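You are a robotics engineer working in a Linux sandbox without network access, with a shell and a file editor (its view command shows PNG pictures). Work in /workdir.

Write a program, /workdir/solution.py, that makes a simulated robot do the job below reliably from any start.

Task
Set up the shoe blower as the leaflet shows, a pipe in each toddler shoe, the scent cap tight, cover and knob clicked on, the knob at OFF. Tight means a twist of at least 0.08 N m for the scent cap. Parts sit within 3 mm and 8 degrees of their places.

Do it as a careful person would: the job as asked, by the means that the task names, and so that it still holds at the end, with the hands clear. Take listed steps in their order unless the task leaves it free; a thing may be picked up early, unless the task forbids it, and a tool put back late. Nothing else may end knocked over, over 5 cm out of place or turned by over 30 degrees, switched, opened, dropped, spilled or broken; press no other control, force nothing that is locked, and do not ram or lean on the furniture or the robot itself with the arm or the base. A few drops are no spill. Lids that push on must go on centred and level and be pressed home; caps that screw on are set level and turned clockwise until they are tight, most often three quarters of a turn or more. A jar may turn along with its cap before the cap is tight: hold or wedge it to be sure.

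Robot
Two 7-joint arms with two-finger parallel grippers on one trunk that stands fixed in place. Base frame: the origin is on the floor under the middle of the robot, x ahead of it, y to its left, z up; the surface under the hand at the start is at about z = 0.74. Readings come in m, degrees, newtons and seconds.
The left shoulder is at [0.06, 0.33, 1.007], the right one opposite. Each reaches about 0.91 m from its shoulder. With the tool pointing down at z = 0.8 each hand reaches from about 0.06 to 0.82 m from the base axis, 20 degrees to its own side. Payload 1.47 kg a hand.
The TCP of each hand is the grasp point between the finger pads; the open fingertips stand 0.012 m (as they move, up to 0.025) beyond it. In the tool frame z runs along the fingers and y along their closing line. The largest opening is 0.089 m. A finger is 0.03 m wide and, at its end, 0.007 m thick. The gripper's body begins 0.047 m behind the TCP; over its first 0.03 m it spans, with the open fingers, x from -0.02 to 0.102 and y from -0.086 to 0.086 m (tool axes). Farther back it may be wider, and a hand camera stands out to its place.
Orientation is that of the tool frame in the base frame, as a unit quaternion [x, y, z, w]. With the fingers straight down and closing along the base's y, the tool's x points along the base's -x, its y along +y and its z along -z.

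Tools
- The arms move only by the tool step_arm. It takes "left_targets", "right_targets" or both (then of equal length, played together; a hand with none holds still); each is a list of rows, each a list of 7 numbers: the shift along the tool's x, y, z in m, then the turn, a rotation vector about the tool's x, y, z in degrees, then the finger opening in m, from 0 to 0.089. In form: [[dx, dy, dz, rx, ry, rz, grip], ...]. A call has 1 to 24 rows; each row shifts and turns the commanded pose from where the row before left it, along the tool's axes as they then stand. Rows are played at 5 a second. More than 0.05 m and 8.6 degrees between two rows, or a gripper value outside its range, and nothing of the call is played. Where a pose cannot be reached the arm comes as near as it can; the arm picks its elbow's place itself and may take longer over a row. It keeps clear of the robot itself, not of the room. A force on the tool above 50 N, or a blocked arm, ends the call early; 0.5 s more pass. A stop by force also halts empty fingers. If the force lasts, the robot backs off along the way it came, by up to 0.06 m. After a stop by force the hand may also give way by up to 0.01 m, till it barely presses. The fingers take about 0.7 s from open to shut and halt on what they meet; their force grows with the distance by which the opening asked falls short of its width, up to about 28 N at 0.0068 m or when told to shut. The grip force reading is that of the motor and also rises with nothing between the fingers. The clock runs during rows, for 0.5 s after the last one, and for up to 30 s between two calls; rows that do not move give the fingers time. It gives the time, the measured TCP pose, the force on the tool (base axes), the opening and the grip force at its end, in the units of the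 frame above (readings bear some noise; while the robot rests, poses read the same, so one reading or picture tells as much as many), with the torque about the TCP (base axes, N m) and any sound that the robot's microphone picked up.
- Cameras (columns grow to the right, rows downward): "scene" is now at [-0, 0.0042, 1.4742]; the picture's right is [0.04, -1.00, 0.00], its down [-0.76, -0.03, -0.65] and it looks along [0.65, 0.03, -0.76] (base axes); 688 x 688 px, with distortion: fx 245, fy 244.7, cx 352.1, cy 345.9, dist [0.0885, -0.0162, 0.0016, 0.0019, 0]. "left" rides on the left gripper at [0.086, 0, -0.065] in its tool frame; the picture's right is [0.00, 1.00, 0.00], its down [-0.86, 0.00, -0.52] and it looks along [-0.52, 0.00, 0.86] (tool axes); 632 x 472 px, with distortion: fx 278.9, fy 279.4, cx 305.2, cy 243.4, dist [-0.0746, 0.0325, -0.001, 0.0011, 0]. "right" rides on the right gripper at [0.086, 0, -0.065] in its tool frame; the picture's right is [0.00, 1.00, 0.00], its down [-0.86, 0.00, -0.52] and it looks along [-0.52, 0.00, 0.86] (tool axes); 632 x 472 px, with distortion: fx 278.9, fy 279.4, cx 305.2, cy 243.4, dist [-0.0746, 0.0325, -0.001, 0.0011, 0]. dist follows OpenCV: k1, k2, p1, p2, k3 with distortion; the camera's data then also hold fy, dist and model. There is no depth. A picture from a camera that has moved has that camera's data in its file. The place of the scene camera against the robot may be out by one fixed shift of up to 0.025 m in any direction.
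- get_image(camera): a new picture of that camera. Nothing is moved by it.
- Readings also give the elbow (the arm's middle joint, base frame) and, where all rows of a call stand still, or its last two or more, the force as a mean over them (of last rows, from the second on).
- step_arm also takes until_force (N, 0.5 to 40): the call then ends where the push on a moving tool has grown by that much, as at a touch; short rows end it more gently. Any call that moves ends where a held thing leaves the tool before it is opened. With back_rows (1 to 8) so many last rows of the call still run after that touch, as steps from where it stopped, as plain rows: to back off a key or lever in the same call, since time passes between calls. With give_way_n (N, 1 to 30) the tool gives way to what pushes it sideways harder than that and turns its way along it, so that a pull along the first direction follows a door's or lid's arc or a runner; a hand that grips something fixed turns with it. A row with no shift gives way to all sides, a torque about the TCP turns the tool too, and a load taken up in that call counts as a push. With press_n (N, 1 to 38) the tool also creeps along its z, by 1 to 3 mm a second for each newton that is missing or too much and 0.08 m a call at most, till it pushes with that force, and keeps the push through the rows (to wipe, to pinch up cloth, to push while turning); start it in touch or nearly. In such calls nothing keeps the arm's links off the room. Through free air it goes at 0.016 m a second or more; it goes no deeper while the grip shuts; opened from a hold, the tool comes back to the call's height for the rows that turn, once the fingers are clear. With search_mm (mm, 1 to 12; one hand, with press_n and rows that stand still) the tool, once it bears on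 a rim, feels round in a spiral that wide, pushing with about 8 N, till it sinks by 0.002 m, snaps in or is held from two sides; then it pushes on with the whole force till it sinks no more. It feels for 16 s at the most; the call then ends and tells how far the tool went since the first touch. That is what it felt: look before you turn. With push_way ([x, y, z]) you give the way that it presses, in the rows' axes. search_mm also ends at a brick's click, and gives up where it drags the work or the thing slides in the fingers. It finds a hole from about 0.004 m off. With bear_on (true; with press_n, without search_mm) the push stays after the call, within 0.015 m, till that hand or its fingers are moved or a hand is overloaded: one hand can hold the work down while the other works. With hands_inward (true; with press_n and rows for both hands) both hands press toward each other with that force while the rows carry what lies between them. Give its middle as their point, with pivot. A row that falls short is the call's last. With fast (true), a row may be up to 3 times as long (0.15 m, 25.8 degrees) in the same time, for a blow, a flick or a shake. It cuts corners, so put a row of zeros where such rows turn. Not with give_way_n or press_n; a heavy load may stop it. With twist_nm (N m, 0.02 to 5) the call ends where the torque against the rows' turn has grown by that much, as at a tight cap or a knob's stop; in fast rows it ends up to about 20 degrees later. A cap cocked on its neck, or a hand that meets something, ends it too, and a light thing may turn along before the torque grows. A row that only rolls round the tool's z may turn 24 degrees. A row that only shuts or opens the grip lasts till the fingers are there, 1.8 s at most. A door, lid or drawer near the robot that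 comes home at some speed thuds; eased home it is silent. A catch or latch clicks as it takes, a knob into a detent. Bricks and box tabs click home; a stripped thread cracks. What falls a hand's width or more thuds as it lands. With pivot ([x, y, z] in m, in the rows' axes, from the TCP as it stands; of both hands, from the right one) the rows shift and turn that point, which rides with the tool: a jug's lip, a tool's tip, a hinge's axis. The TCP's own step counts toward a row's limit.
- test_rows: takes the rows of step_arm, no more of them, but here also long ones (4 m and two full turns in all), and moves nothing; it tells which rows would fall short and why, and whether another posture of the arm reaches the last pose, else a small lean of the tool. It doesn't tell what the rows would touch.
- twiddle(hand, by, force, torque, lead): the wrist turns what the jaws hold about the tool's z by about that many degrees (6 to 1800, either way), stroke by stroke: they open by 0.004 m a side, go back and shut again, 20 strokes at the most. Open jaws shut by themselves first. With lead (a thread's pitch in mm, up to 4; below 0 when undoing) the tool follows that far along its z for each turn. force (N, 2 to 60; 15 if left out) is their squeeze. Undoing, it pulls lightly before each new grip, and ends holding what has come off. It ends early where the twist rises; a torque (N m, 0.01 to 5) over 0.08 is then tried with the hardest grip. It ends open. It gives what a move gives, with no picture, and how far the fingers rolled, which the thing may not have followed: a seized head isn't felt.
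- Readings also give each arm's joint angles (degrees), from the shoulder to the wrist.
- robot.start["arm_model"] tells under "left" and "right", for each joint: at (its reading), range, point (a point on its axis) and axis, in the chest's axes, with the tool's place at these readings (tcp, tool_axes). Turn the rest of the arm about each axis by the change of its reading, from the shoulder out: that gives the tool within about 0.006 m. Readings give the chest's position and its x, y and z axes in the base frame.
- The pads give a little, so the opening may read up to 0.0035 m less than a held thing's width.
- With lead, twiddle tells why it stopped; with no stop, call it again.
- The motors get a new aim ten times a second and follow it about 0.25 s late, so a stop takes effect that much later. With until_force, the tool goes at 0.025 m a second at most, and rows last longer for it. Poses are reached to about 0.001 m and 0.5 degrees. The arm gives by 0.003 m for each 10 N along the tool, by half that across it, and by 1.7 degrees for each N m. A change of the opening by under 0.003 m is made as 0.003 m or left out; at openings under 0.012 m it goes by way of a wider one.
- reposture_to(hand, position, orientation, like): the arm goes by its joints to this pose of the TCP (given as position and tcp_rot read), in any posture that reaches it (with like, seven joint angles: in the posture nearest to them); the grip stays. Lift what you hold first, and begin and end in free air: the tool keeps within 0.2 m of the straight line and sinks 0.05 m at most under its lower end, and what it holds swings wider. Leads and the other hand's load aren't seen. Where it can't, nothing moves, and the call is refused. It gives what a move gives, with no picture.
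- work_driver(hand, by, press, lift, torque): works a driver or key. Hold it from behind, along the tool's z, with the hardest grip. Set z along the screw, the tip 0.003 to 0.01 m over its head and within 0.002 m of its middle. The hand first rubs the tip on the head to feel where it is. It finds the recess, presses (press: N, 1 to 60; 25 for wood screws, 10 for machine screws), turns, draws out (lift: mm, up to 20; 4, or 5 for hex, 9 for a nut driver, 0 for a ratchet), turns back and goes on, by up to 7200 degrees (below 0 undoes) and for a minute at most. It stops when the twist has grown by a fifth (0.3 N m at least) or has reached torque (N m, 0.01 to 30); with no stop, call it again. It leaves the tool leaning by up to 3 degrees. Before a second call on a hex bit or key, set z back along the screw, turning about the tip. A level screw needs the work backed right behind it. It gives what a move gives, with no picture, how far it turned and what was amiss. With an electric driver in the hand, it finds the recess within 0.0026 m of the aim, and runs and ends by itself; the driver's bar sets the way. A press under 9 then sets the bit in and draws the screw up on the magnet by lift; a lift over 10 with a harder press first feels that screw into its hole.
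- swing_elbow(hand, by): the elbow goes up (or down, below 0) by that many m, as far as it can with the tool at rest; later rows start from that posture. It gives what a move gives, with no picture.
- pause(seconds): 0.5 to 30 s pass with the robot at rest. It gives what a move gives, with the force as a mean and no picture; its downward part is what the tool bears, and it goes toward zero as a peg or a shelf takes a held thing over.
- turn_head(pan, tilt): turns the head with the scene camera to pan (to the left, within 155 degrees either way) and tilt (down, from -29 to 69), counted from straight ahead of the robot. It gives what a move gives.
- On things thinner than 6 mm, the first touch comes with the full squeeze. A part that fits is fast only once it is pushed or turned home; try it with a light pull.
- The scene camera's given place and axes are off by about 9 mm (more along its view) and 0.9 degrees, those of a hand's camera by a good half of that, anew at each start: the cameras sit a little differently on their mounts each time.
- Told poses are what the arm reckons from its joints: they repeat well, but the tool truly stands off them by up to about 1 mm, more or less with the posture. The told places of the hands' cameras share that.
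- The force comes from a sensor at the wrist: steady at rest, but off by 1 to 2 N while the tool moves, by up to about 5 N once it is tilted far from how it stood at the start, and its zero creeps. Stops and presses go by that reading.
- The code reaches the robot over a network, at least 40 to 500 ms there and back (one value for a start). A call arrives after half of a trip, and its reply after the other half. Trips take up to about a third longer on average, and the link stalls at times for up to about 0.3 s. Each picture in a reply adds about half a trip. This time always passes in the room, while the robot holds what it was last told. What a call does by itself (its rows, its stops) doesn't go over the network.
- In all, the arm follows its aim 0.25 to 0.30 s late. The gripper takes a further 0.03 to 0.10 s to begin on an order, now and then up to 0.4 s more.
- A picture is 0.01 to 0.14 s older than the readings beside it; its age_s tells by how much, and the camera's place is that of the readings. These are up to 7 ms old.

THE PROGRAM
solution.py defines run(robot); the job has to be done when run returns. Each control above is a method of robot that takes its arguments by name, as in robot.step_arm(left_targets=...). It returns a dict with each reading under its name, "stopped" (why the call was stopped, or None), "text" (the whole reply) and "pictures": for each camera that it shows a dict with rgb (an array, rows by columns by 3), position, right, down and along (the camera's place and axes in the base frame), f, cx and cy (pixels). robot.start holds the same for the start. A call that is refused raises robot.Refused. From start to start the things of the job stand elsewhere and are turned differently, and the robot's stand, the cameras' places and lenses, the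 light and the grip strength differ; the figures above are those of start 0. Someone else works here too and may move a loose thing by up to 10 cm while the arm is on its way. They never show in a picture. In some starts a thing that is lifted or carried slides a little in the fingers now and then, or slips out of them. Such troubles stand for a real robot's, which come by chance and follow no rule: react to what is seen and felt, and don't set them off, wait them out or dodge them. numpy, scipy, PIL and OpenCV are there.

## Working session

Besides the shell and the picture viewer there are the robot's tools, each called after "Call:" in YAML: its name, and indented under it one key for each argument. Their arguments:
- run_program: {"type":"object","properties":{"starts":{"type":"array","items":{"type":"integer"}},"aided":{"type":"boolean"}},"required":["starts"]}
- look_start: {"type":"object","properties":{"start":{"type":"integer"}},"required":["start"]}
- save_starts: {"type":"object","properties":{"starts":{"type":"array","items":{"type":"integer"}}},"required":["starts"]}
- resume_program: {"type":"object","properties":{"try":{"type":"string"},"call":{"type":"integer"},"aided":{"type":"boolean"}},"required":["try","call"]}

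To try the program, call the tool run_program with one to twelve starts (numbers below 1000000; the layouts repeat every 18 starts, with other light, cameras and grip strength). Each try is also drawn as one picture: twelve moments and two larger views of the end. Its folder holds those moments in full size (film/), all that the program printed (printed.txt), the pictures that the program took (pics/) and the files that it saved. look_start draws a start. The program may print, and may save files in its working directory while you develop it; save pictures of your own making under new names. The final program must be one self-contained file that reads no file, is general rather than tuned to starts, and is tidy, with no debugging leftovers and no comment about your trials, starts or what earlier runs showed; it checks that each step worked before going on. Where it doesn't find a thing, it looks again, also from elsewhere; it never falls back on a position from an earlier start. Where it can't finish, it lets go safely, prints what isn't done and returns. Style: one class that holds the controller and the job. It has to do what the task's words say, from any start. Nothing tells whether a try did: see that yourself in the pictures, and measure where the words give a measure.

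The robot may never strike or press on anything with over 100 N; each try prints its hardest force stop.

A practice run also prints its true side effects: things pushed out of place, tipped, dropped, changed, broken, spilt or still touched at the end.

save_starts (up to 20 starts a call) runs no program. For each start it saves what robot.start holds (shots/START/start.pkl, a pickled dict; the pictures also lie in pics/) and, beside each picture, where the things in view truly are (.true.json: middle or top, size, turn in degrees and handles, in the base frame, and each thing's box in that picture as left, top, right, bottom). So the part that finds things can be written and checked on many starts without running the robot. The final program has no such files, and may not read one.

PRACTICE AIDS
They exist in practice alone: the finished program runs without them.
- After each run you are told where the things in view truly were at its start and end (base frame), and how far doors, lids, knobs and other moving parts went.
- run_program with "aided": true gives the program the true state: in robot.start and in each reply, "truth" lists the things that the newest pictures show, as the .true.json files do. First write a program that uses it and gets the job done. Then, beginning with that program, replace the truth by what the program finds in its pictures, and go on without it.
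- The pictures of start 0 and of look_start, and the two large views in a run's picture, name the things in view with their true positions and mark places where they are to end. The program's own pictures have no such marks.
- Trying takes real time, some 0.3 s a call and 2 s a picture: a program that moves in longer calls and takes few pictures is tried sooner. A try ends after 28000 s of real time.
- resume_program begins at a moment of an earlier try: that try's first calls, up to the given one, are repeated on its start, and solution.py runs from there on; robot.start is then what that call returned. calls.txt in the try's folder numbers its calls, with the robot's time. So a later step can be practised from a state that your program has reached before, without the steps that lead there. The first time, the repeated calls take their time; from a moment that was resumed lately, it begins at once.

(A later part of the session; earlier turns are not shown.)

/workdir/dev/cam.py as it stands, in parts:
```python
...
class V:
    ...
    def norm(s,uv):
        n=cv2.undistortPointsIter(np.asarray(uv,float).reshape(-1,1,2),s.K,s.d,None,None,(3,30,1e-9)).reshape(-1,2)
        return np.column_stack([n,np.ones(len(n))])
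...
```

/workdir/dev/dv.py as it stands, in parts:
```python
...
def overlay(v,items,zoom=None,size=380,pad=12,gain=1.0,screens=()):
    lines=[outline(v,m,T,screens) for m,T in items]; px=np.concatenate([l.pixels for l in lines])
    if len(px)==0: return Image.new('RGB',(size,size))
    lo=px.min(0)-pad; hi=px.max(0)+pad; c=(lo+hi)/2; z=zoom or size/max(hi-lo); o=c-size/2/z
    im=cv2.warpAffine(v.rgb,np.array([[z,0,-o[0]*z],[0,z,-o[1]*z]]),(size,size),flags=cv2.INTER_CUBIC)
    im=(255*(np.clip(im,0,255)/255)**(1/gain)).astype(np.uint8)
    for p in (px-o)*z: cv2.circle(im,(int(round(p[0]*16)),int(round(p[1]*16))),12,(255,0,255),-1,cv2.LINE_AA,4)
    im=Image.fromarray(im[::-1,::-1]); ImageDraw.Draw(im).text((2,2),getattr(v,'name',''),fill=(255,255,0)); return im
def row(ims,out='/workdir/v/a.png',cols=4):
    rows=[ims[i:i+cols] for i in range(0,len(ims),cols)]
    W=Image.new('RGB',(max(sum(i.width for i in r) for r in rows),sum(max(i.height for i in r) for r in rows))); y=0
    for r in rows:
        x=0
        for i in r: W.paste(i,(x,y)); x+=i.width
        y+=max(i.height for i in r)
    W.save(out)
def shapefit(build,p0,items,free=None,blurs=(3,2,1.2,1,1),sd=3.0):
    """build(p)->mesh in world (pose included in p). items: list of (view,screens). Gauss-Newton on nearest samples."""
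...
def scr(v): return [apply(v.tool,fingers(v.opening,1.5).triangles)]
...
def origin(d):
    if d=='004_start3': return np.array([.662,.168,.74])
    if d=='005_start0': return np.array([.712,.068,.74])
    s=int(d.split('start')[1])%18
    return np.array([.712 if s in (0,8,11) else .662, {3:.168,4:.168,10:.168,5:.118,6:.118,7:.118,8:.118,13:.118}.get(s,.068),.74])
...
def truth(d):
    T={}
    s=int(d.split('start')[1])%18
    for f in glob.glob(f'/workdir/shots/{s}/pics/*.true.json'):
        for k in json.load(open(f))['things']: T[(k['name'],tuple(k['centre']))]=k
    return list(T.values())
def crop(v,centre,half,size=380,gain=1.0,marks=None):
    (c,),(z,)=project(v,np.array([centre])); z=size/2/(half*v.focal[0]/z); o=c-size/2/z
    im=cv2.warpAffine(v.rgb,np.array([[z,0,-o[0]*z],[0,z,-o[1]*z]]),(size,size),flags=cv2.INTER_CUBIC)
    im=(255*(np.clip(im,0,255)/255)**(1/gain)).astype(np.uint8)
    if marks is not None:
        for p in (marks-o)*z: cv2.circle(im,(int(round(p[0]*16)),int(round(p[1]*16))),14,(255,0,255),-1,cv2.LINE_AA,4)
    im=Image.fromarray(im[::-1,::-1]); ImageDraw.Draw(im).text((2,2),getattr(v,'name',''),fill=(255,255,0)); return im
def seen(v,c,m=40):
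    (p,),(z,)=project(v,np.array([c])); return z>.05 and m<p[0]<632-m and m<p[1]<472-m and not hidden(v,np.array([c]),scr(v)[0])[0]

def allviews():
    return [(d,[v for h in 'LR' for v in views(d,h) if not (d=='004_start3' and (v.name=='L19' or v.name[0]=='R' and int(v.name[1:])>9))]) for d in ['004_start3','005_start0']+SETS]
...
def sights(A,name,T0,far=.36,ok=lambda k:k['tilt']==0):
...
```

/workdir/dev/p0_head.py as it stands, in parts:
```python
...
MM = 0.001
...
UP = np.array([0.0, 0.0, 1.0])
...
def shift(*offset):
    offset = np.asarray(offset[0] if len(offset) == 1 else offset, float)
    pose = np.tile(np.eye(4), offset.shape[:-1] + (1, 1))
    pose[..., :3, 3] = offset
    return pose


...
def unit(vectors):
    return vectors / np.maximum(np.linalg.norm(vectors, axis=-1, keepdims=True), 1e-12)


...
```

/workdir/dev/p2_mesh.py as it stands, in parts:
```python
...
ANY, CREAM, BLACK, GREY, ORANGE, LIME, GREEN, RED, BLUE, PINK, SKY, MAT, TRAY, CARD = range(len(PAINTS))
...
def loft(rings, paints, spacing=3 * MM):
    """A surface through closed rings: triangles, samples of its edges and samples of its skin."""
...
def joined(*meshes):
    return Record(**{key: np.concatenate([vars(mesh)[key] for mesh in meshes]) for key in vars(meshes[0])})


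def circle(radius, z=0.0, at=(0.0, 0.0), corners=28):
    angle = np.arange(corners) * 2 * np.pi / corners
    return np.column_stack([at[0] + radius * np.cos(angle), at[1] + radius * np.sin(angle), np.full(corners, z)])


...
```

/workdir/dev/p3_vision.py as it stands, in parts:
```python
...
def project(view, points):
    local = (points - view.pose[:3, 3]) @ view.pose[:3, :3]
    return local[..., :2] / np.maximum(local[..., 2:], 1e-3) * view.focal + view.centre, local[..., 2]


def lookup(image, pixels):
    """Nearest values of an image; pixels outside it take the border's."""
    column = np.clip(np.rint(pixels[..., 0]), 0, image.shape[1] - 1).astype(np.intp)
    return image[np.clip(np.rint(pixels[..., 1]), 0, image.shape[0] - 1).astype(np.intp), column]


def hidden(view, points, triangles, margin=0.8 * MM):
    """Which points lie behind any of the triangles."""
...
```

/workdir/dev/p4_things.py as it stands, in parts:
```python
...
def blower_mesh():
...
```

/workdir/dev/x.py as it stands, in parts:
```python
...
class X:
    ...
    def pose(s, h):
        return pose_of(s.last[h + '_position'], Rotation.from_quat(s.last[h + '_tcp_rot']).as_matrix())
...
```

View /workdir/v/a.png

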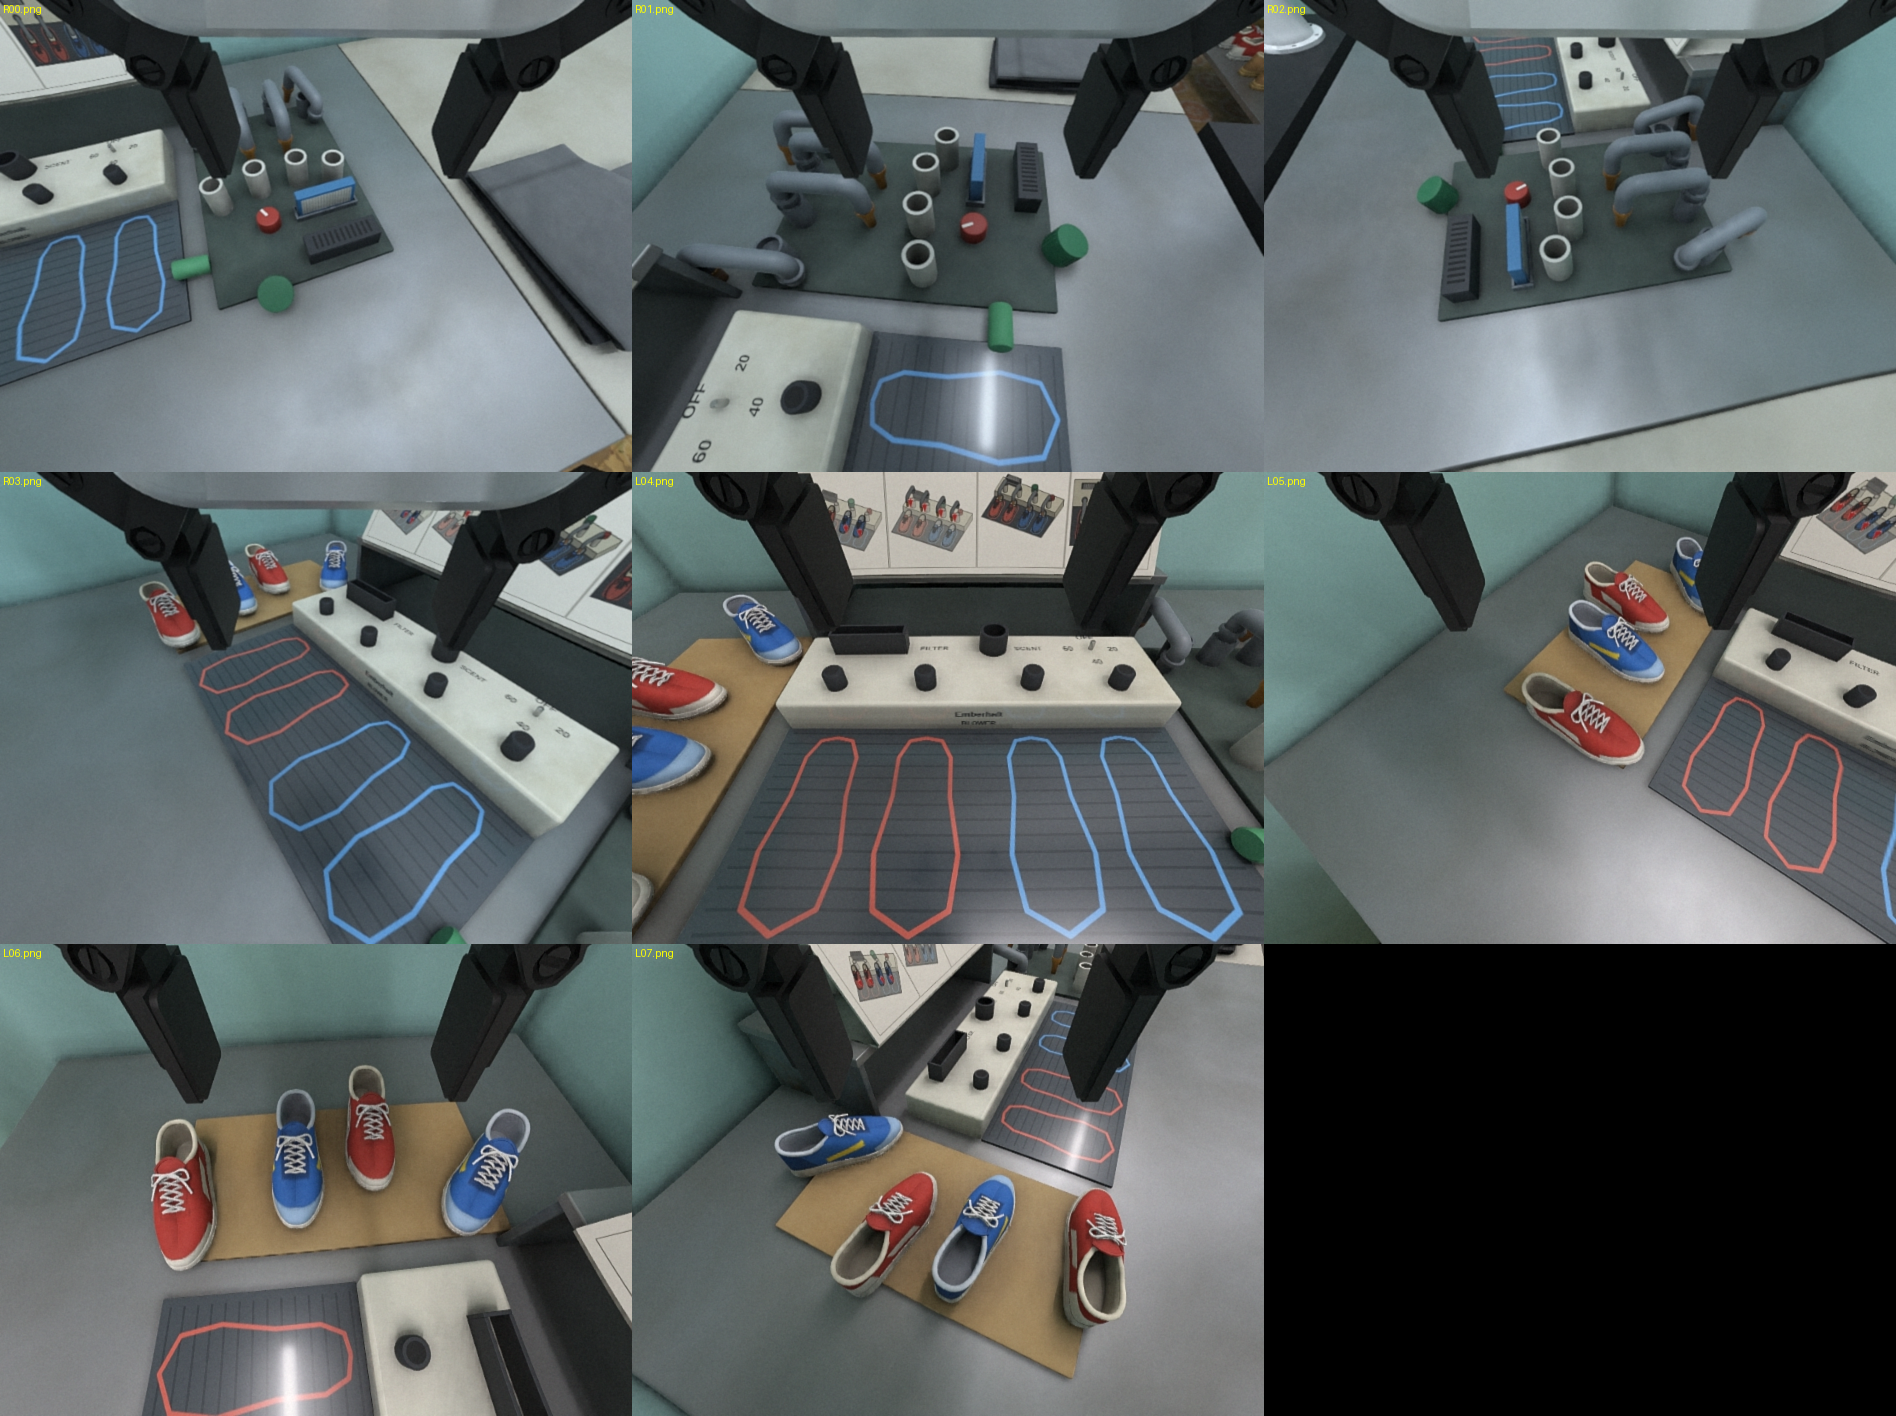

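```bash
cd /workdir; cat > dev/g1.py <<'E'
exec(open('/workdir/dev/dv.py').read())
A=allviews()
ims=[]
# lying pipes
for d,V in A:
    for k in truth(d):
        if k['name']=='air pipe' and k['tilt']>60:
            S=sorted([v for v in V if seen(v,k['centre'])],key=lambda v:np.linalg.norm(v.pose[:3,3]-k['centre']))
            for v in S[:2]:
                print(d,v.name,np.linalg.norm(v.pose[:3,3]-k['centre']),k)
                ims.append(crop(v,k['centre'],.07,size=450,gain=1.4))
row(ims[:12],cols=4)
E
python3 dev/g1.py | cut -c1-330
```

```text
005_start0 R20 0.15458009692179245 {'name': 'air pipe', 'centre': [0.722, -0.451, 0.756], 'size': [0.028, 0.11, 0.082], 'yaw': 90.0, 'tilt': 88, 'foot_top_z': [0.738, 0.774], 'box': [22, 293, 81, 337]}
005_start0 R17 0.20126757364541192 {'name': 'air pipe', 'centre': [0.722, -0.451, 0.756], 'size': [0.028, 0.11, 0.082], 'yaw': 90.0, 'tilt': 88, 'foot_top_z': [0.738, 0.774], 'box': [22, 293, 81, 337]}
006_start2 R02 0.2879897450779968 {'name': 'air pipe', 'centre': [0.666, -0.464, 0.753], 'size': [0.028, 0.11, 0.082], 'yaw': -85.0, 'tilt': 91, 'foot_top_z': [0.736, 0.769], 'box': [-20, 264, 26, 302]}
006_start2 R01 0.4720617980146352 {'name': 'air pipe', 'centre': [0.666, -0.464, 0.753], 'size': [0.028, 0.11, 0.082], 'yaw': -85.0, 'tilt': 91, 'foot_top_z': [0.736, 0.769], 'box': [-20, 264, 26, 302]}
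007_start18 R02 0.29264530218924056 {'name': 'air pipe', 'centre': [0.722, -0.451, 0.756], 'size': [0.028, 0.11, 0.082], 'yaw': 90.0, 'tilt': 88, 'foot_top_z': [0.738, 0.774], 'box': [22, 293, 81, 337]}
007_start18 R01 0.46162655688094595 {'name': 'air pipe', 'centre': [0.722, -0.451, 0.756], 'size': [0.028, 0.11, 0.082], 'yaw': 90.0, 'tilt': 88, 'foot_top_z': [0.738, 0.774], 'box': [22, 293, 81, 337]}
007_start31 R02 0.3057673574916438 {'name': 'air pipe', 'centre': [0.668, -0.354, 0.757], 'size': [0.028, 0.11, 0.082], 'yaw': 68.0, 'tilt': 84, 'foot_top_z': [0.733, 0.781], 'box': [-20, 300, 16, 336]}
007_start31 R01 0.4268858812060041 {'name': 'air pipe', 'centre': [0.668, -0.354, 0.757], 'size': [0.028, 0.11, 0.082], 'yaw': 68.0, 'tilt': 84, 'foot_top_z': [0.733, 0.781], 'box': [-20, 300, 16, 336]}
007_start32 R02 0.34234912183843935 {'name': 'air pipe', 'centre': [0.776, -0.405, 0.753], 'size': [0.028, 0.11, 0.082], 'yaw': 77.0, 'tilt': 91, 'foot_top_z': [0.736, 0.769], 'box': [6, 298, 69, 343]}
007_start32 R00 0.5554775173094625 {'name': 'air pipe', 'centre': [0.776, -0.405, 0.753], 'size': [0.028, 0.11, 0.082], 'yaw': 77.0, 'tilt': 91, 'foot_top_z': [0.736, 0.769], 'box': [6, 298, 69, 343]}
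007_start33 R02 0.315875786372904 {'name': 'air pipe', 'centre': [0.747, -0.453, 0.754], 'size': [0.028, 0.11, 0.082], 'yaw': 37.0, 'tilt': 95, 'foot_top_z': [0.735, 0.772], 'box': [-21, 325, 11, 365]}
007_start33 R00 0.5507451475941062 {'name': 'air pipe', 'centre': [0.747, -0.453, 0.754], 'size': [0.028, 0.11, 0.082], 'yaw': 37.0, 'tilt': 95, 'foot_top_z': [0.735, 0.772], 'box': [-21, 325, 11, 365]}
```

View /workdir/v/a.png

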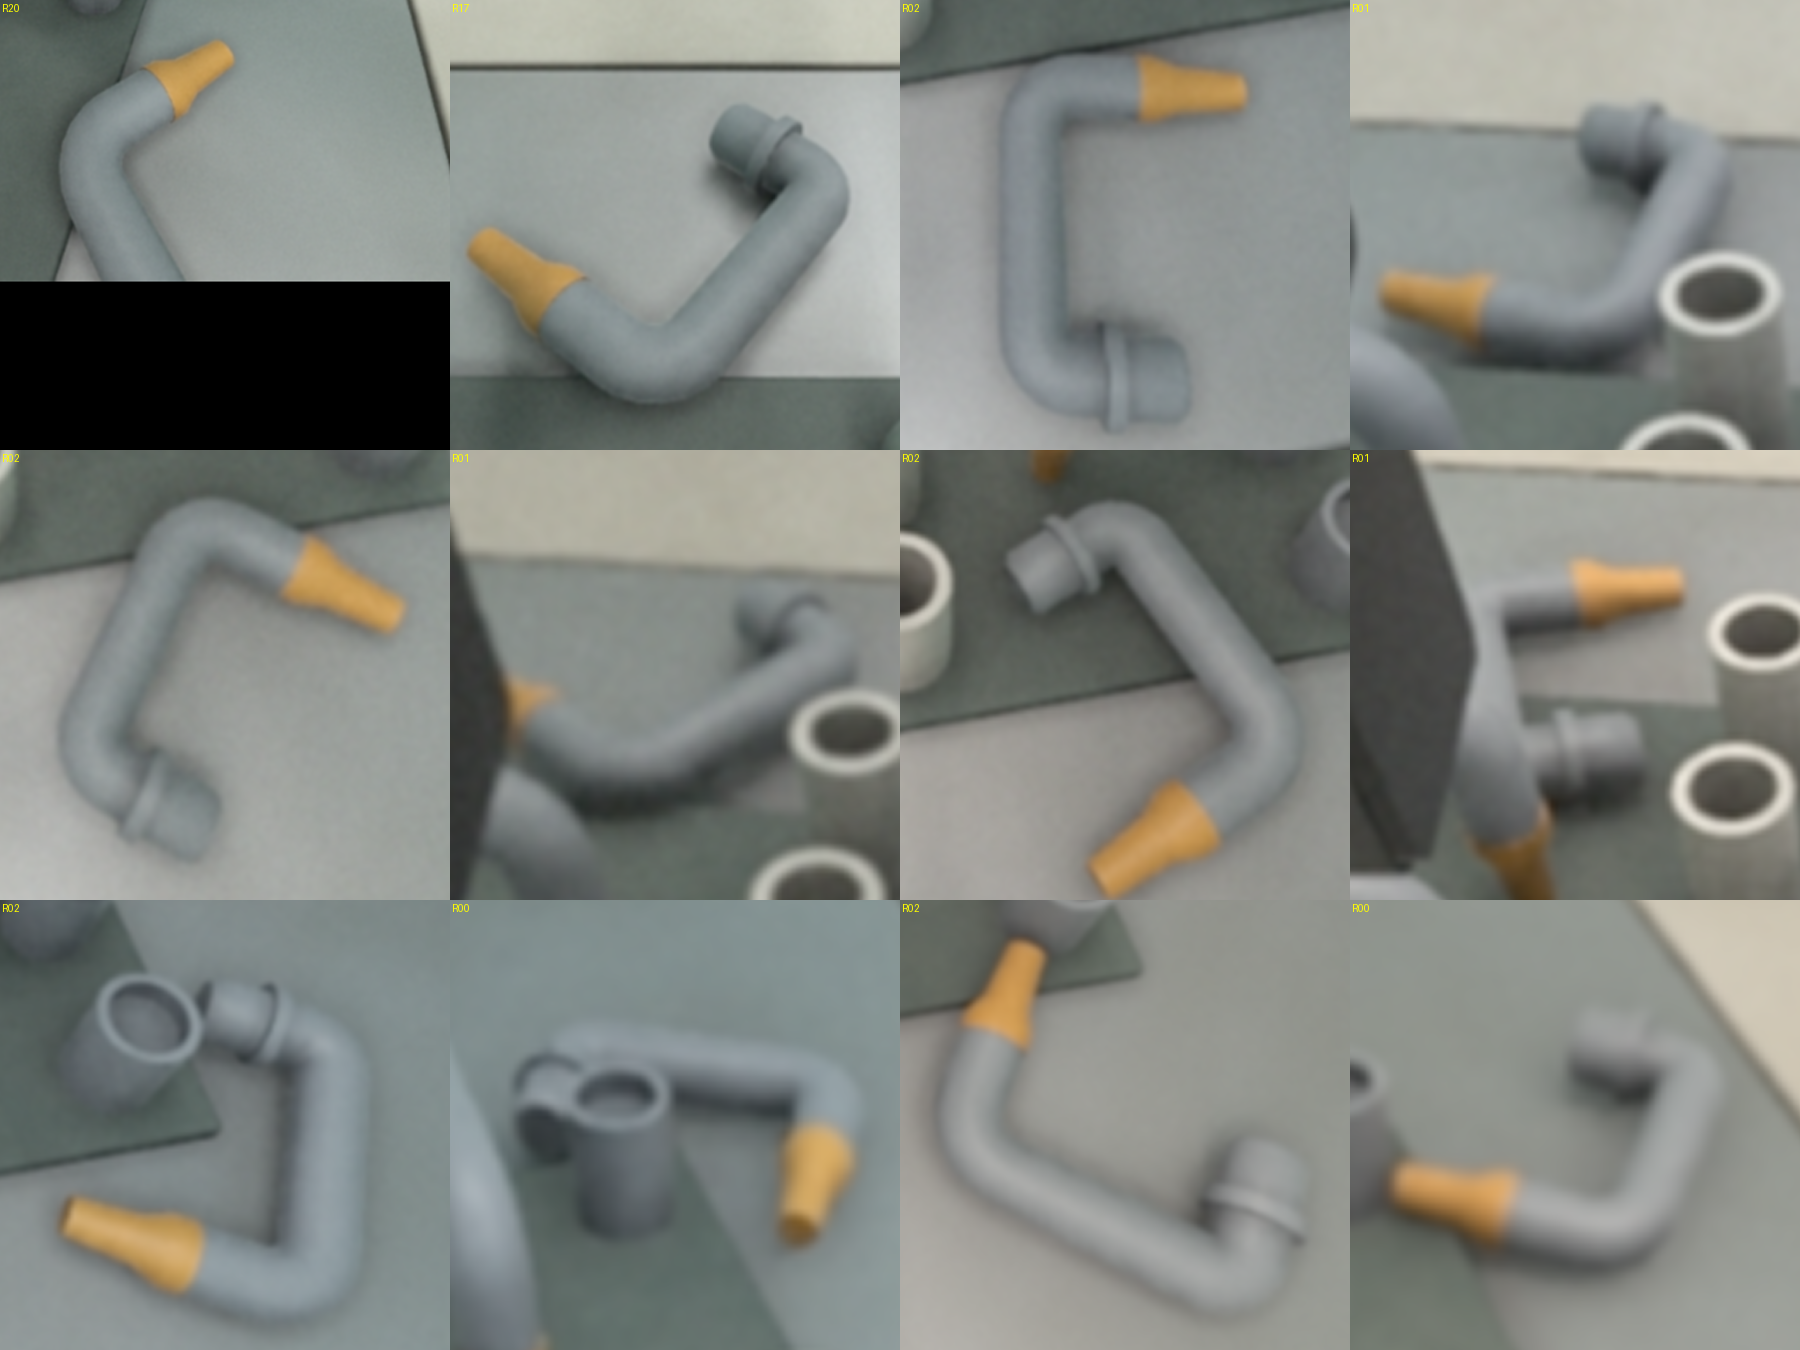

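```bash
cd /workdir; cat > dev/g2.py <<'E'
exec(open('/workdir/dev/dv.py').read())
A=allviews()
ims=[]
for name in ('red toddler','blue toddler'):
    S=sights(A,name,shift(0,0,-.03),far=.33)
    dirs=np.array([unit(v.pose[:3,3]-[0,0,.03])*(1,1,1) for v,s in S]); dirs[:,1]=abs(dirs[:,1]); dist=np.array([np.linalg.norm(v.pose[:3,3]) for v,s in S])
    print(len(S))
    for want in [(0,0,1),(0,1,.3),(1,0,.4),(-1,0,.5)]:
        i=np.argmax(dirs@unit(np.array(want,float))-dist*.8); print(S[i][0].d,S[i][0].name,dirs[i],dist[i])
        ims.append(crop(S[i][0],[0,0,.03],.09,size=470,gain=1.3))
row(ims,cols=4)
E
python3 dev/g2.py | cut -c1-330
```

```text
54
007_start23 L07 [0.08 0.24 0.97] 0.3187082334818387
004_start3 L13 [-0.01  0.72  0.7 ] 0.30139302861275524
007_start31 L06 [0.59 0.16 0.79] 0.35136612309642595
006_start11 L06 [-0.62  0.01  0.78] 0.33554530994005877
35
004_start3 L14 [0.04 0.12 0.99] 0.2352845705693751
004_start3 L18 [0.46 0.79 0.39] 0.3139177998276963
006_start11 L06 [0.61 0.04 0.79] 0.33205244919634325
005_start0 L06 [-0.42  0.37  0.83] 0.3478816264072475
```

View /workdir/v/a.png

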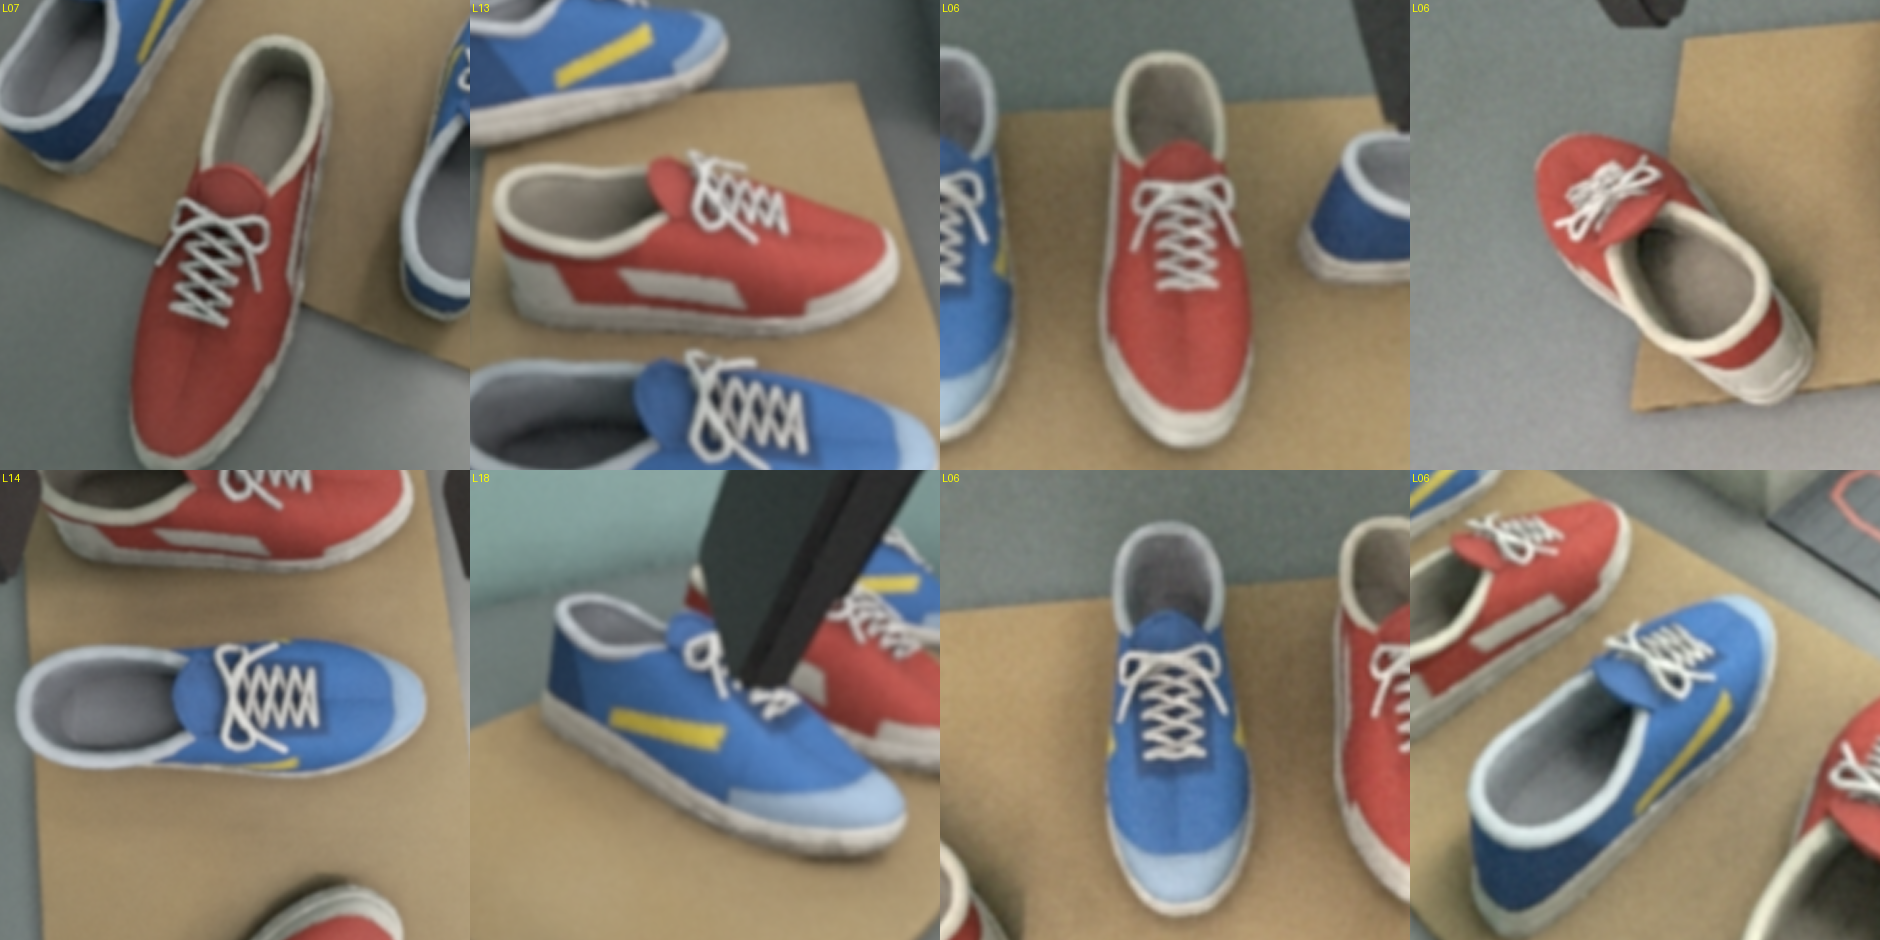

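```bash
cd /workdir; cat > dev/g3.py <<'E'
exec(open('/workdir/dev/dv.py').read())
A=allviews()
gx,gy=np.meshgrid(np.linspace(22,40,4),np.linspace(-195,195,40)); deck=np.c_[gx.ravel(),gy.ravel(),np.full(gx.size,45)]*MM
gx,gy=np.meshgrid(np.linspace(-170,-70,6),np.r_[150,55,-55,-150]); mat=np.c_[gx.ravel(),gy.ravel(),np.full(gx.size,6)]*MM
M=blower_mesh()
for d,V in A[2:]:
    o=origin(d); s=''
    for v in V:
        P=deck+o; px,z=project(v,P); ok=lookup(v.valid,px)&(z>0)&~hidden(v,P,np.concatenate([scr(v)[0],M.triangles+o]))
        if ok.sum()>10: s+=' %s %s'%(v.name,np.percentile(lookup(v.rgb,px[ok]),65,axis=0).astype(int))
    print(d[4:],s)
    print('      mean',*[int(v.rgb.mean()) for v in V])
E
python3 dev/g3.py
```

```text
start1  L04 [227 223 197] L05 [214 211 187] L06 [194 192 170] L07 [227 223 198] R00 [195 195 172] R01 [188 188 165] R02 [187 187 165] R03 [193 193 170]
      mean 109 117 97 114 117 101 99 96
start11  L04 [223 213 189] L05 [200 191 170] L06 [207 197 176] L07 [213 203 181] R00 [234 227 203] R01 [247 239 215] R02 [228 222 201] R03 [219 213 191]
      mean 106 113 106 105 133 131 128 111
start2  L04 [210 212 195] L05 [194 197 183] L06 [176 179 166] L07 [208 211 195] R00 [192 192 177] R01 [191 191 176] R02 [179 179 166] R03 [198 197 182]
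      mean 102 112 95 108 115 110 100 104
start7  L04 [197 193 179] L05 [186 183 171] L06 [182 180 169] L07 [205 200 187] R00 [189 198 192] R01 [174 183 176] R02 [189 199 192] R03 [191 201 194]
      mean 95 106 97 104 118 101 111 102
start18  L04 [190 192 174] L05 [192 194 177] L06 [196 198 180] L07 [218 220 200] R00 [191 189 169] R01 [183 181 162] R02 [189 188 168] R03 [202 200 180]
      mean 93 111 100 115 112 98 107 102
start21  L04 [190 188 157] L05 [177 175 146] L06 [179 176 147] L07 [203 199 167] R00 [172 174 154] R01 [165 167 147] R02 [169 175 164] R03 [182 184 164]
      mean 92 103 97 101 103 92 101 96
start23  L04 [186 184 167] L05 [179 179 163] L06 [178 178 162] L07 [175 173 157] R00 [180 182 170] R01 [204 206 193] R02 [182 185 173] R03 [177 179 167]
      mean 91 101 94 87 109 114 104 92
start26  L04 [177 173 161] L05 [161 159 148] L06 [159 156 146] L07 [186 182 170] R00 [169 156 139] R01 [180 166 147] R02 [170 158 141] R03 [176 163 144]
      mean 88 92 91 93 97 99 92 86
start27  L04 [198 189 167] L05 [211 203 180] L06 [189 181 161] L07 [201 193 170] R00 [202 189 168] R01 [208 194 172] R02 [191 179 159] R03 [194 181 161]
      mean 95 117 102 105 119 116 107 97
start30  L04 [193 192 174] L05 [173 173 157] L06 [170 171 155] L07 [204 203 185] R00 [197 195 181] R01 [194 193 176] R02 [215 215 200] R03 [206 205 189]
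      mean 95 101 92 104 120 117 121 107
start31  L04 [201 197 175] L05 [196 192 173] L06 [193 190 172] L07 [192 188 169] R00 [210 200 178] R01 [215 205 181] R02 [194 185 168] R03 [190 181 161]
      mean 98 111 102 99 114 114 106 96
start32  L04 [205 206 189] L05 [174 176 162] L06 [189 190 176] L07 [207 208 193] R00 [182 187 174] R01 [168 173 160] R02 [179 185 172] R03 [189 194 182]
      mean 100 101 103 108 114 98 101 98
start33  L04 [199 193 174] L05 [203 198 180] L06 [182 177 160] L07 [210 203 185] R00 [223 212 187] R01 [212 202 177] R02 [205 196 173] R03 [210 199 176]
      mean 94 110 97 102 127 112 110 102
start35  L04 [190 194 180] L05 [185 191 177] L06 [181 187 174] L07 [193 197 183] R00 [208 207 187] R01 [222 221 200] R02 [196 195 178] R03 [178 176 160]
      mean 93 107 96 99 114 115 110 90
```

```bash
cd /workdir; cat > dev/g4.py <<'E'
exec(open('/workdir/dev/dv.py').read())
A=allviews(); I4=np.eye(4)
foot=[(-78,0),(-74,12),(-60,21),(-30,22),(-2,25),(28,29),(52,25),(70,14),(78,0)]
P=[[(x,y,0) for x,y in foot],[(x,y,10) for x,y in foot],
   [(-77,0,28),(-73,11,28),(-59,20,26),(-32,21,28),(-4,22,28),(26,24,23),(48,20,19),(66,11,17),(73,0,16)],
   [(-76,0,46),(-72,10,45),(-58,17.5,41),(-36,18,41),(-16,17,44),(4,16,41),(18,13,38),(28,7,37),(30,0,37)],
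   [(-76,0,50),(-72,10,49),(-58,17.5,45),(-36,18,45),(-20,14,49),(-20,12,52),(-24,9,55),(-27,5,57),(-28,0,58)],
   [(-71,0,50),(-68,7,49),(-56,13,45),(-36,13.5,45),(-22,10,49),(-21,11,51),(-25,8,54),(-27.5,4.5,56),(-28.5,0,57)],
   [(-73,0,10),(-69,9,10),(-58,17,10),(-36,18,10),(-20,18,10),(-10,14,10),(-5,9,10),(-2,4,10),(0,0,10)]]
P=np.array(P,float)
def build(p):
    p=np.reshape(p,(-1,9,3)); coats=np.zeros((6,8),int); coats[0]=CREAM; coats[1:4]=RED; coats[3,:4]=CREAM; coats[4,:4]=CREAM; coats[4,4:]=RED
    return loft([np.r_[s,s[-2:0:-1]*(1,-1,1)][::-1] for s in p],np.c_[coats,coats[:,::-1]][:,np.r_[1:16,0]],4*MM),I4
S=sights(A,'toddler',shift(0,0,-.03),far=.36); print(len(S))
free=[i for i in range(P.size-27) if not (i%3==1 and (i//3)%9 in (0,8)) and not (i<27 and i%3==2)]
ims=[]
show=(0,3,9,14,20,31,40,55)
for i in show[:4]: ims.append(overlay(S[i][0],[build(P)],screens=S[i][1],gain=1.3,size=470))
p=shapefit(build,P.ravel(),S,free=free,blurs=(2.5,2,1.5,1.2,1,1),sd=1.0)
np.save('/workdir/dev/shoe.npy',p)
for i in show: ims.append(overlay(S[i][0],[build(p)],screens=S[i][1],gain=1.3,size=470))
row(ims,cols=4)
E
time python3 dev/g4.py | cut -c1-330
```

```text
109
  firm 0.53 rms 0.59 [-77.81   0.     0.   -73.62  10.53   0.   -58.99  17.43   0.   -29.85  21.21   0.    -1.93  24.53   0.    27.55  28.28   0.    51.42  22.87   0.    68.36  12.52   0.
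  74.87   0.     0.   -79.     0.     8.26 -75.88  11.69   6.19 -58.38  19.92   6.35 -30.97  18.67  12.56  -1.35  23.61  11.13  25.6   27.27  11.24  52.41  25.59   6.49
  74.11  13.74  10.91  79.72   0.    13.35 -77.14   0.    28.02 -72.4   11.    28.   -58.48  17.7   26.08 -32.14  20.46  28.17  -4.1   22.67  28.24  29.42  26.32  24.97
  48.22  23.38  19.47  68.6   12.54  20.92  75.73   0.    18.34 -74.53   0.    47.25 -69.22   8.46  45.85 -56.58  20.48  47.51 -35.82  22.14  44.64 -13.85  15.58  52.4
   7.79  16.92  47.45  18.21  13.16  38.21  28.22   7.39  37.65  30.     0.    37.   -74.09   0.    53.75 -70.28  12.46  53.47 -58.69  20.1   50.23 -36.57  17.13  45.89
 -17.7   12.1   51.56 -19.54  11.79  52.43 -21.85   6.9   54.99 -26.31   4.34  56.8  -27.8    0.    59.04 -71.98   0.    50.01 -65.27   9.94  53.31 -55.79  16.    50.22
 -37.28  17.25  46.06 -21.34  13.22  50.01 -19.88  12.    51.24 -24.26   7.58  54.69 -27.1    4.45  56.14 -28.18   0.    57.03 -73.     0.    10.   -69.     9.    10.
 -58.    17.    10.   -36.    18.    10.   -20.    18.    10.   -10.    14.    10.    -5.     9.    10.    -2.     4.    10.     0.     0.    10.  ]
real	0m7.865s
user	0m9.250s
sys	0m0.525s
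```

View /workdir/v/a.png

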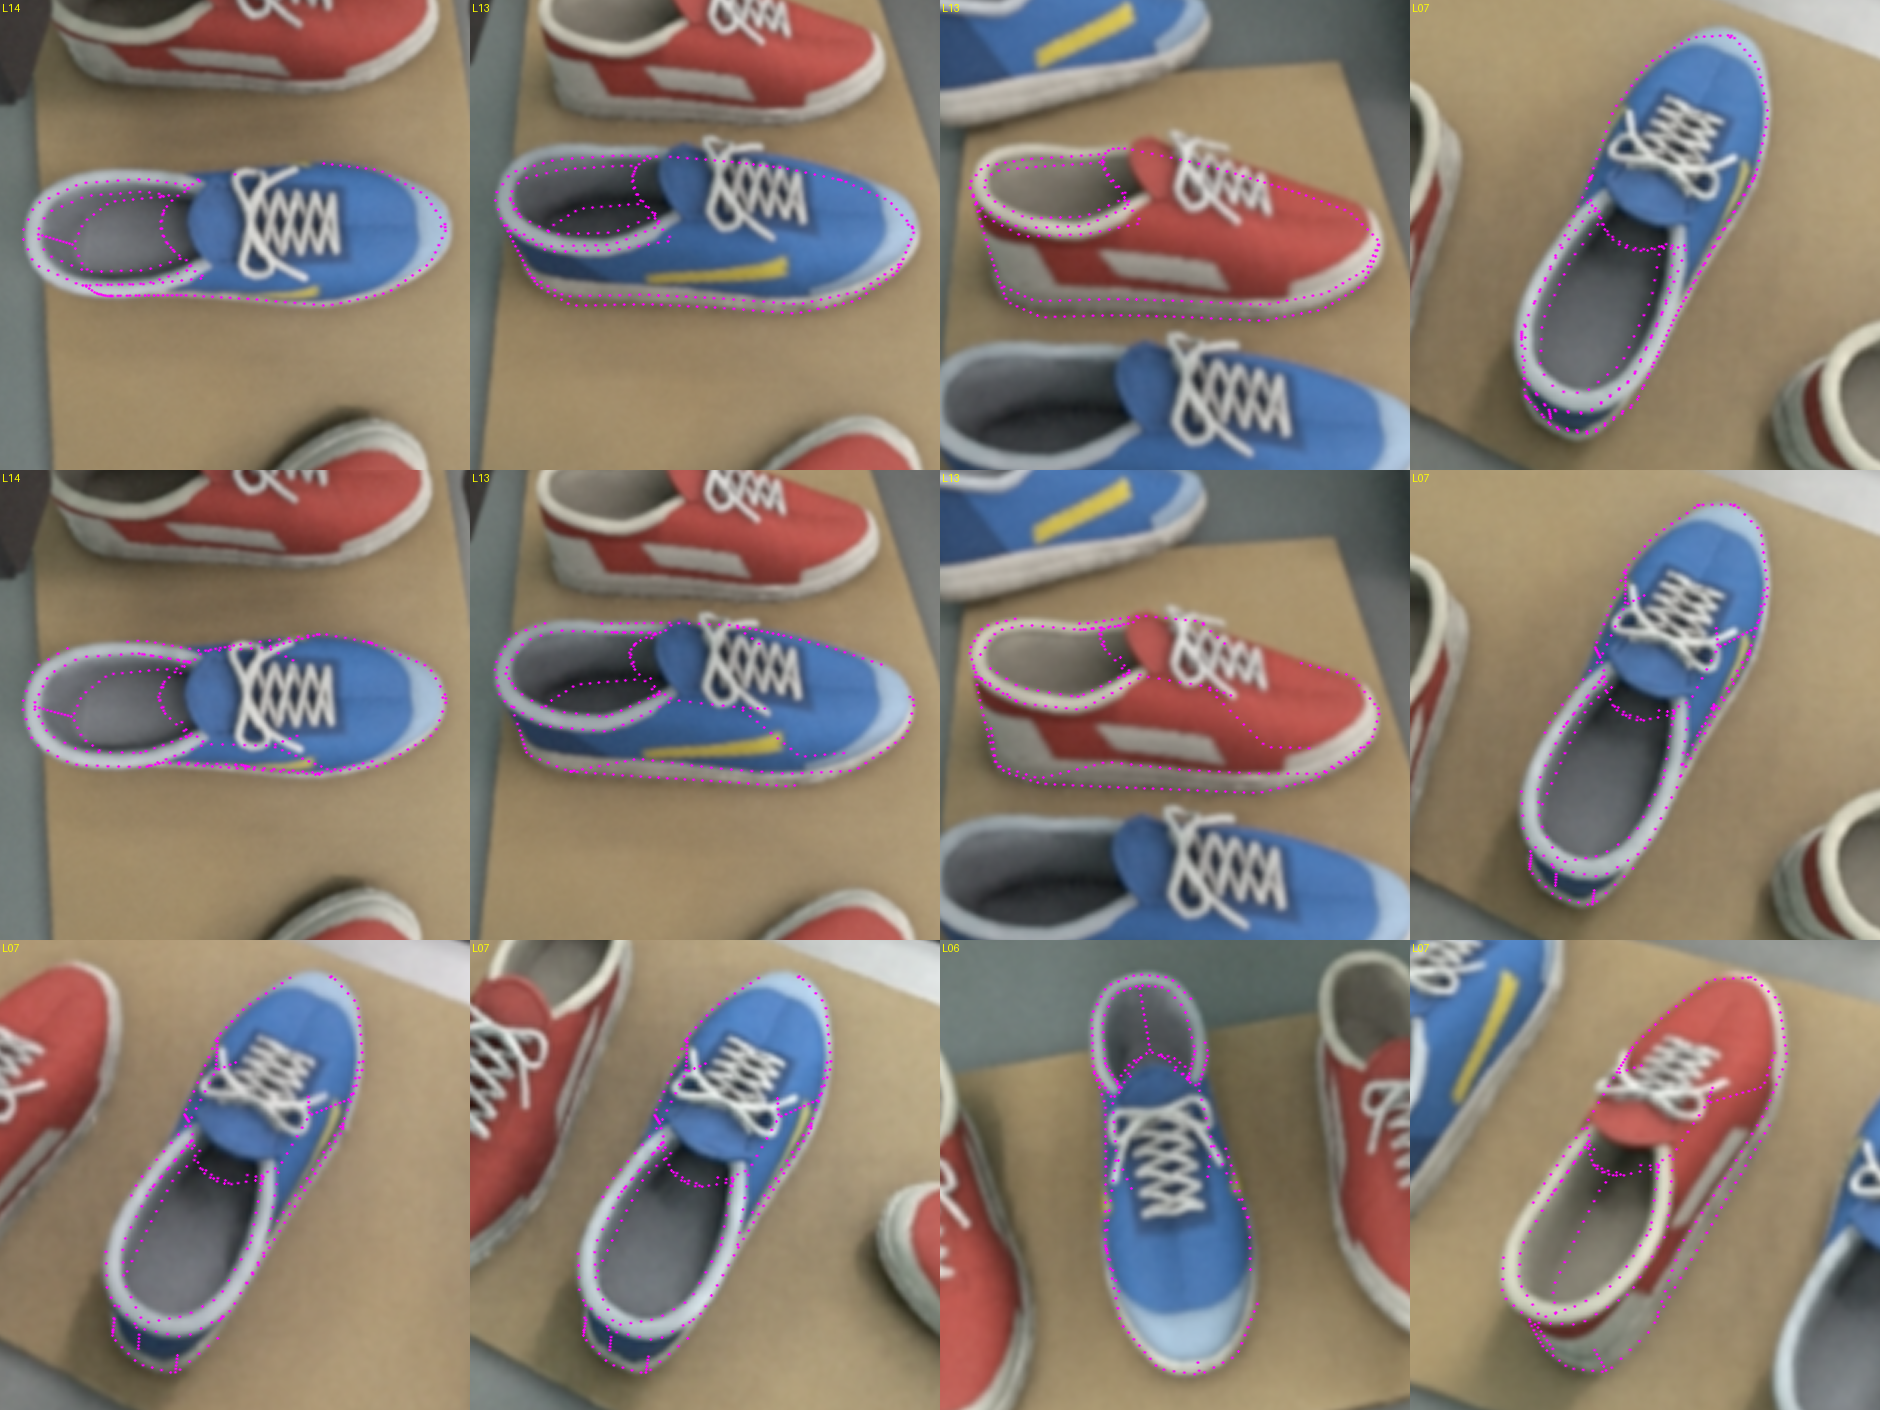

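```bash
cd /workdir; python3 - <<'E'
s=open('dev/p2_mesh.py').read()
s+='''

def mirrored(half):
    """A smooth closed curve from points on its left half."""
    ring = np.r_[half, np.multiply(half[-2:0:-1], (1, -1, 1))][::-1]
    between = (9 * (ring + np.roll(ring, -1, 0)) - np.roll(ring, 1, 0) - np.roll(ring, -2, 0)) / 16
    return np.roll(np.stack([ring, between], 1).reshape(-1, 3), 2, 0)


def cord(path, radius, paint):
    """A thin tube along a path that runs nearly level."""
    side = unit(np.cross(UP, np.gradient(path, axis=0)))
    ring = circle(radius, corners=10)
    return loft(path[:, None] + ring[:, :1] * side[:, None] + ring[:, 1:2] * UP, paint, 4 * MM)
'''
open('dev/p2_mesh.py','w').write(s)
E
cat > dev/g4.py <<'E'
exec(open('/workdir/dev/dv.py').read())
A=allviews(); I4=np.eye(4)
foot=[(-78,0),(-73,14),(-54,20),(-28,21.5),(-2,25),(28,28.5),(56,23),(74,10),(78,0)]
P=[[(x,y,0) for x,y in foot],[(x,y,9) for x,y in foot],
   [(-76,0,28),(-71,13,28),(-54,20,26),(-30,21,28),(-4,23,28),(26,25,23),(50,20,19),(68,9,18),(72,0,18)],
   [(-73,0,48),(-68,12,47),(-54,17,44),(-34,17,44),(-10,16,46),(8,14,43),(22,11,39),(31,6,38),(33,0,38)],
   [(-73,0,52),(-68,12,51),(-54,17,47),(-34,17,47),(-14,13,50),(-12,12,54),(-16,9,56),(-18,5,57),(-19,0,58)]]
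P=np.r_[np.ravel(P),2.2]
def build(p):
    rings=np.array([mirrored(h) for h in np.reshape(p[:-1],(-1,9,3))])
    body=loft([rings[0]*(1,0,1),*rings,rings[-1]*(.5,0,0)+(-20,0,25)],[ANY,CREAM,RED,RED,RED,ANY],4*MM)
    body.sharp=(body.coats[:,0]!=body.coats[:,1])&~((body.points[:,2]>.03)&(body.points[:,0]<-.02))
    return joined(body,cord(np.roll(rings[-1],8,0)[:17],p[-1],CREAM)),I4
S=sights(A,'toddler',shift(0,0,-.03),far=.36); print(len(S))
free=[i for i in range(P.size-1) if not (i%3==1 and (i//3)%9 in (0,8)) and not (i<27 and i%3==2)]+[P.size-1]
ims=[]
show=(0,3,9,14,20,31,40,55)
p=shapefit(build,P.ravel(),S,free=free,blurs=(2.5,2,1.5,1.2,1,1),sd=.4)
np.save('/workdir/dev/shoe.npy',p)
for i in show: ims.append(overlay(S[i][0],[build(p)],screens=S[i][1],gain=1.3,size=470))
row(ims,cols=4)
E
time python3 dev/g4.py | cut -c1-330
```

```text
109
  firm 0.60 rms 0.57 [-77.64   0.     0.   -72.21  12.77   0.   -53.65  18.14   0.   -27.99  21.39   0.    -1.93  24.52   0.    28.14  28.24   0.    55.03  21.51   0.    72.97   8.65   0.
  78.78   0.     0.   -78.69   0.     8.72 -73.54  13.48   8.15 -53.53  20.37   7.95 -27.89  19.05  10.08  -1.78  23.21  10.16  28.24  27.31  10.42  56.08  24.04   7.97
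  75.21  11.02  10.49  77.83   0.     9.97 -76.19   0.    28.03 -70.66  12.52  27.93 -53.87  19.47  25.97 -30.01  20.93  28.06  -3.96  22.73  28.11  26.34  26.32  24.53
  50.73  21.47  20.66  70.05  10.79  19.89  72.97   0.    18.73 -72.98   0.    48.   -67.95  11.96  46.99 -54.    17.08  44.02 -34.    17.09  44.01 -10.02  15.94  46.02
   8.17  14.64  43.14  22.04  11.08  39.09  31.     5.99  37.99  33.     0.    38.   -71.14   0.    53.13 -66.95  11.83  52.95 -53.86  18.51  49.18 -33.53  18.98  46.11
 -14.24  12.78  51.94 -12.13  14.63  54.77 -16.12  10.01  57.56 -17.94   5.41  59.51 -19.01   0.    59.77   2.31]
real	0m7.321s
user	0m8.756s
sys	0m0.348s
```

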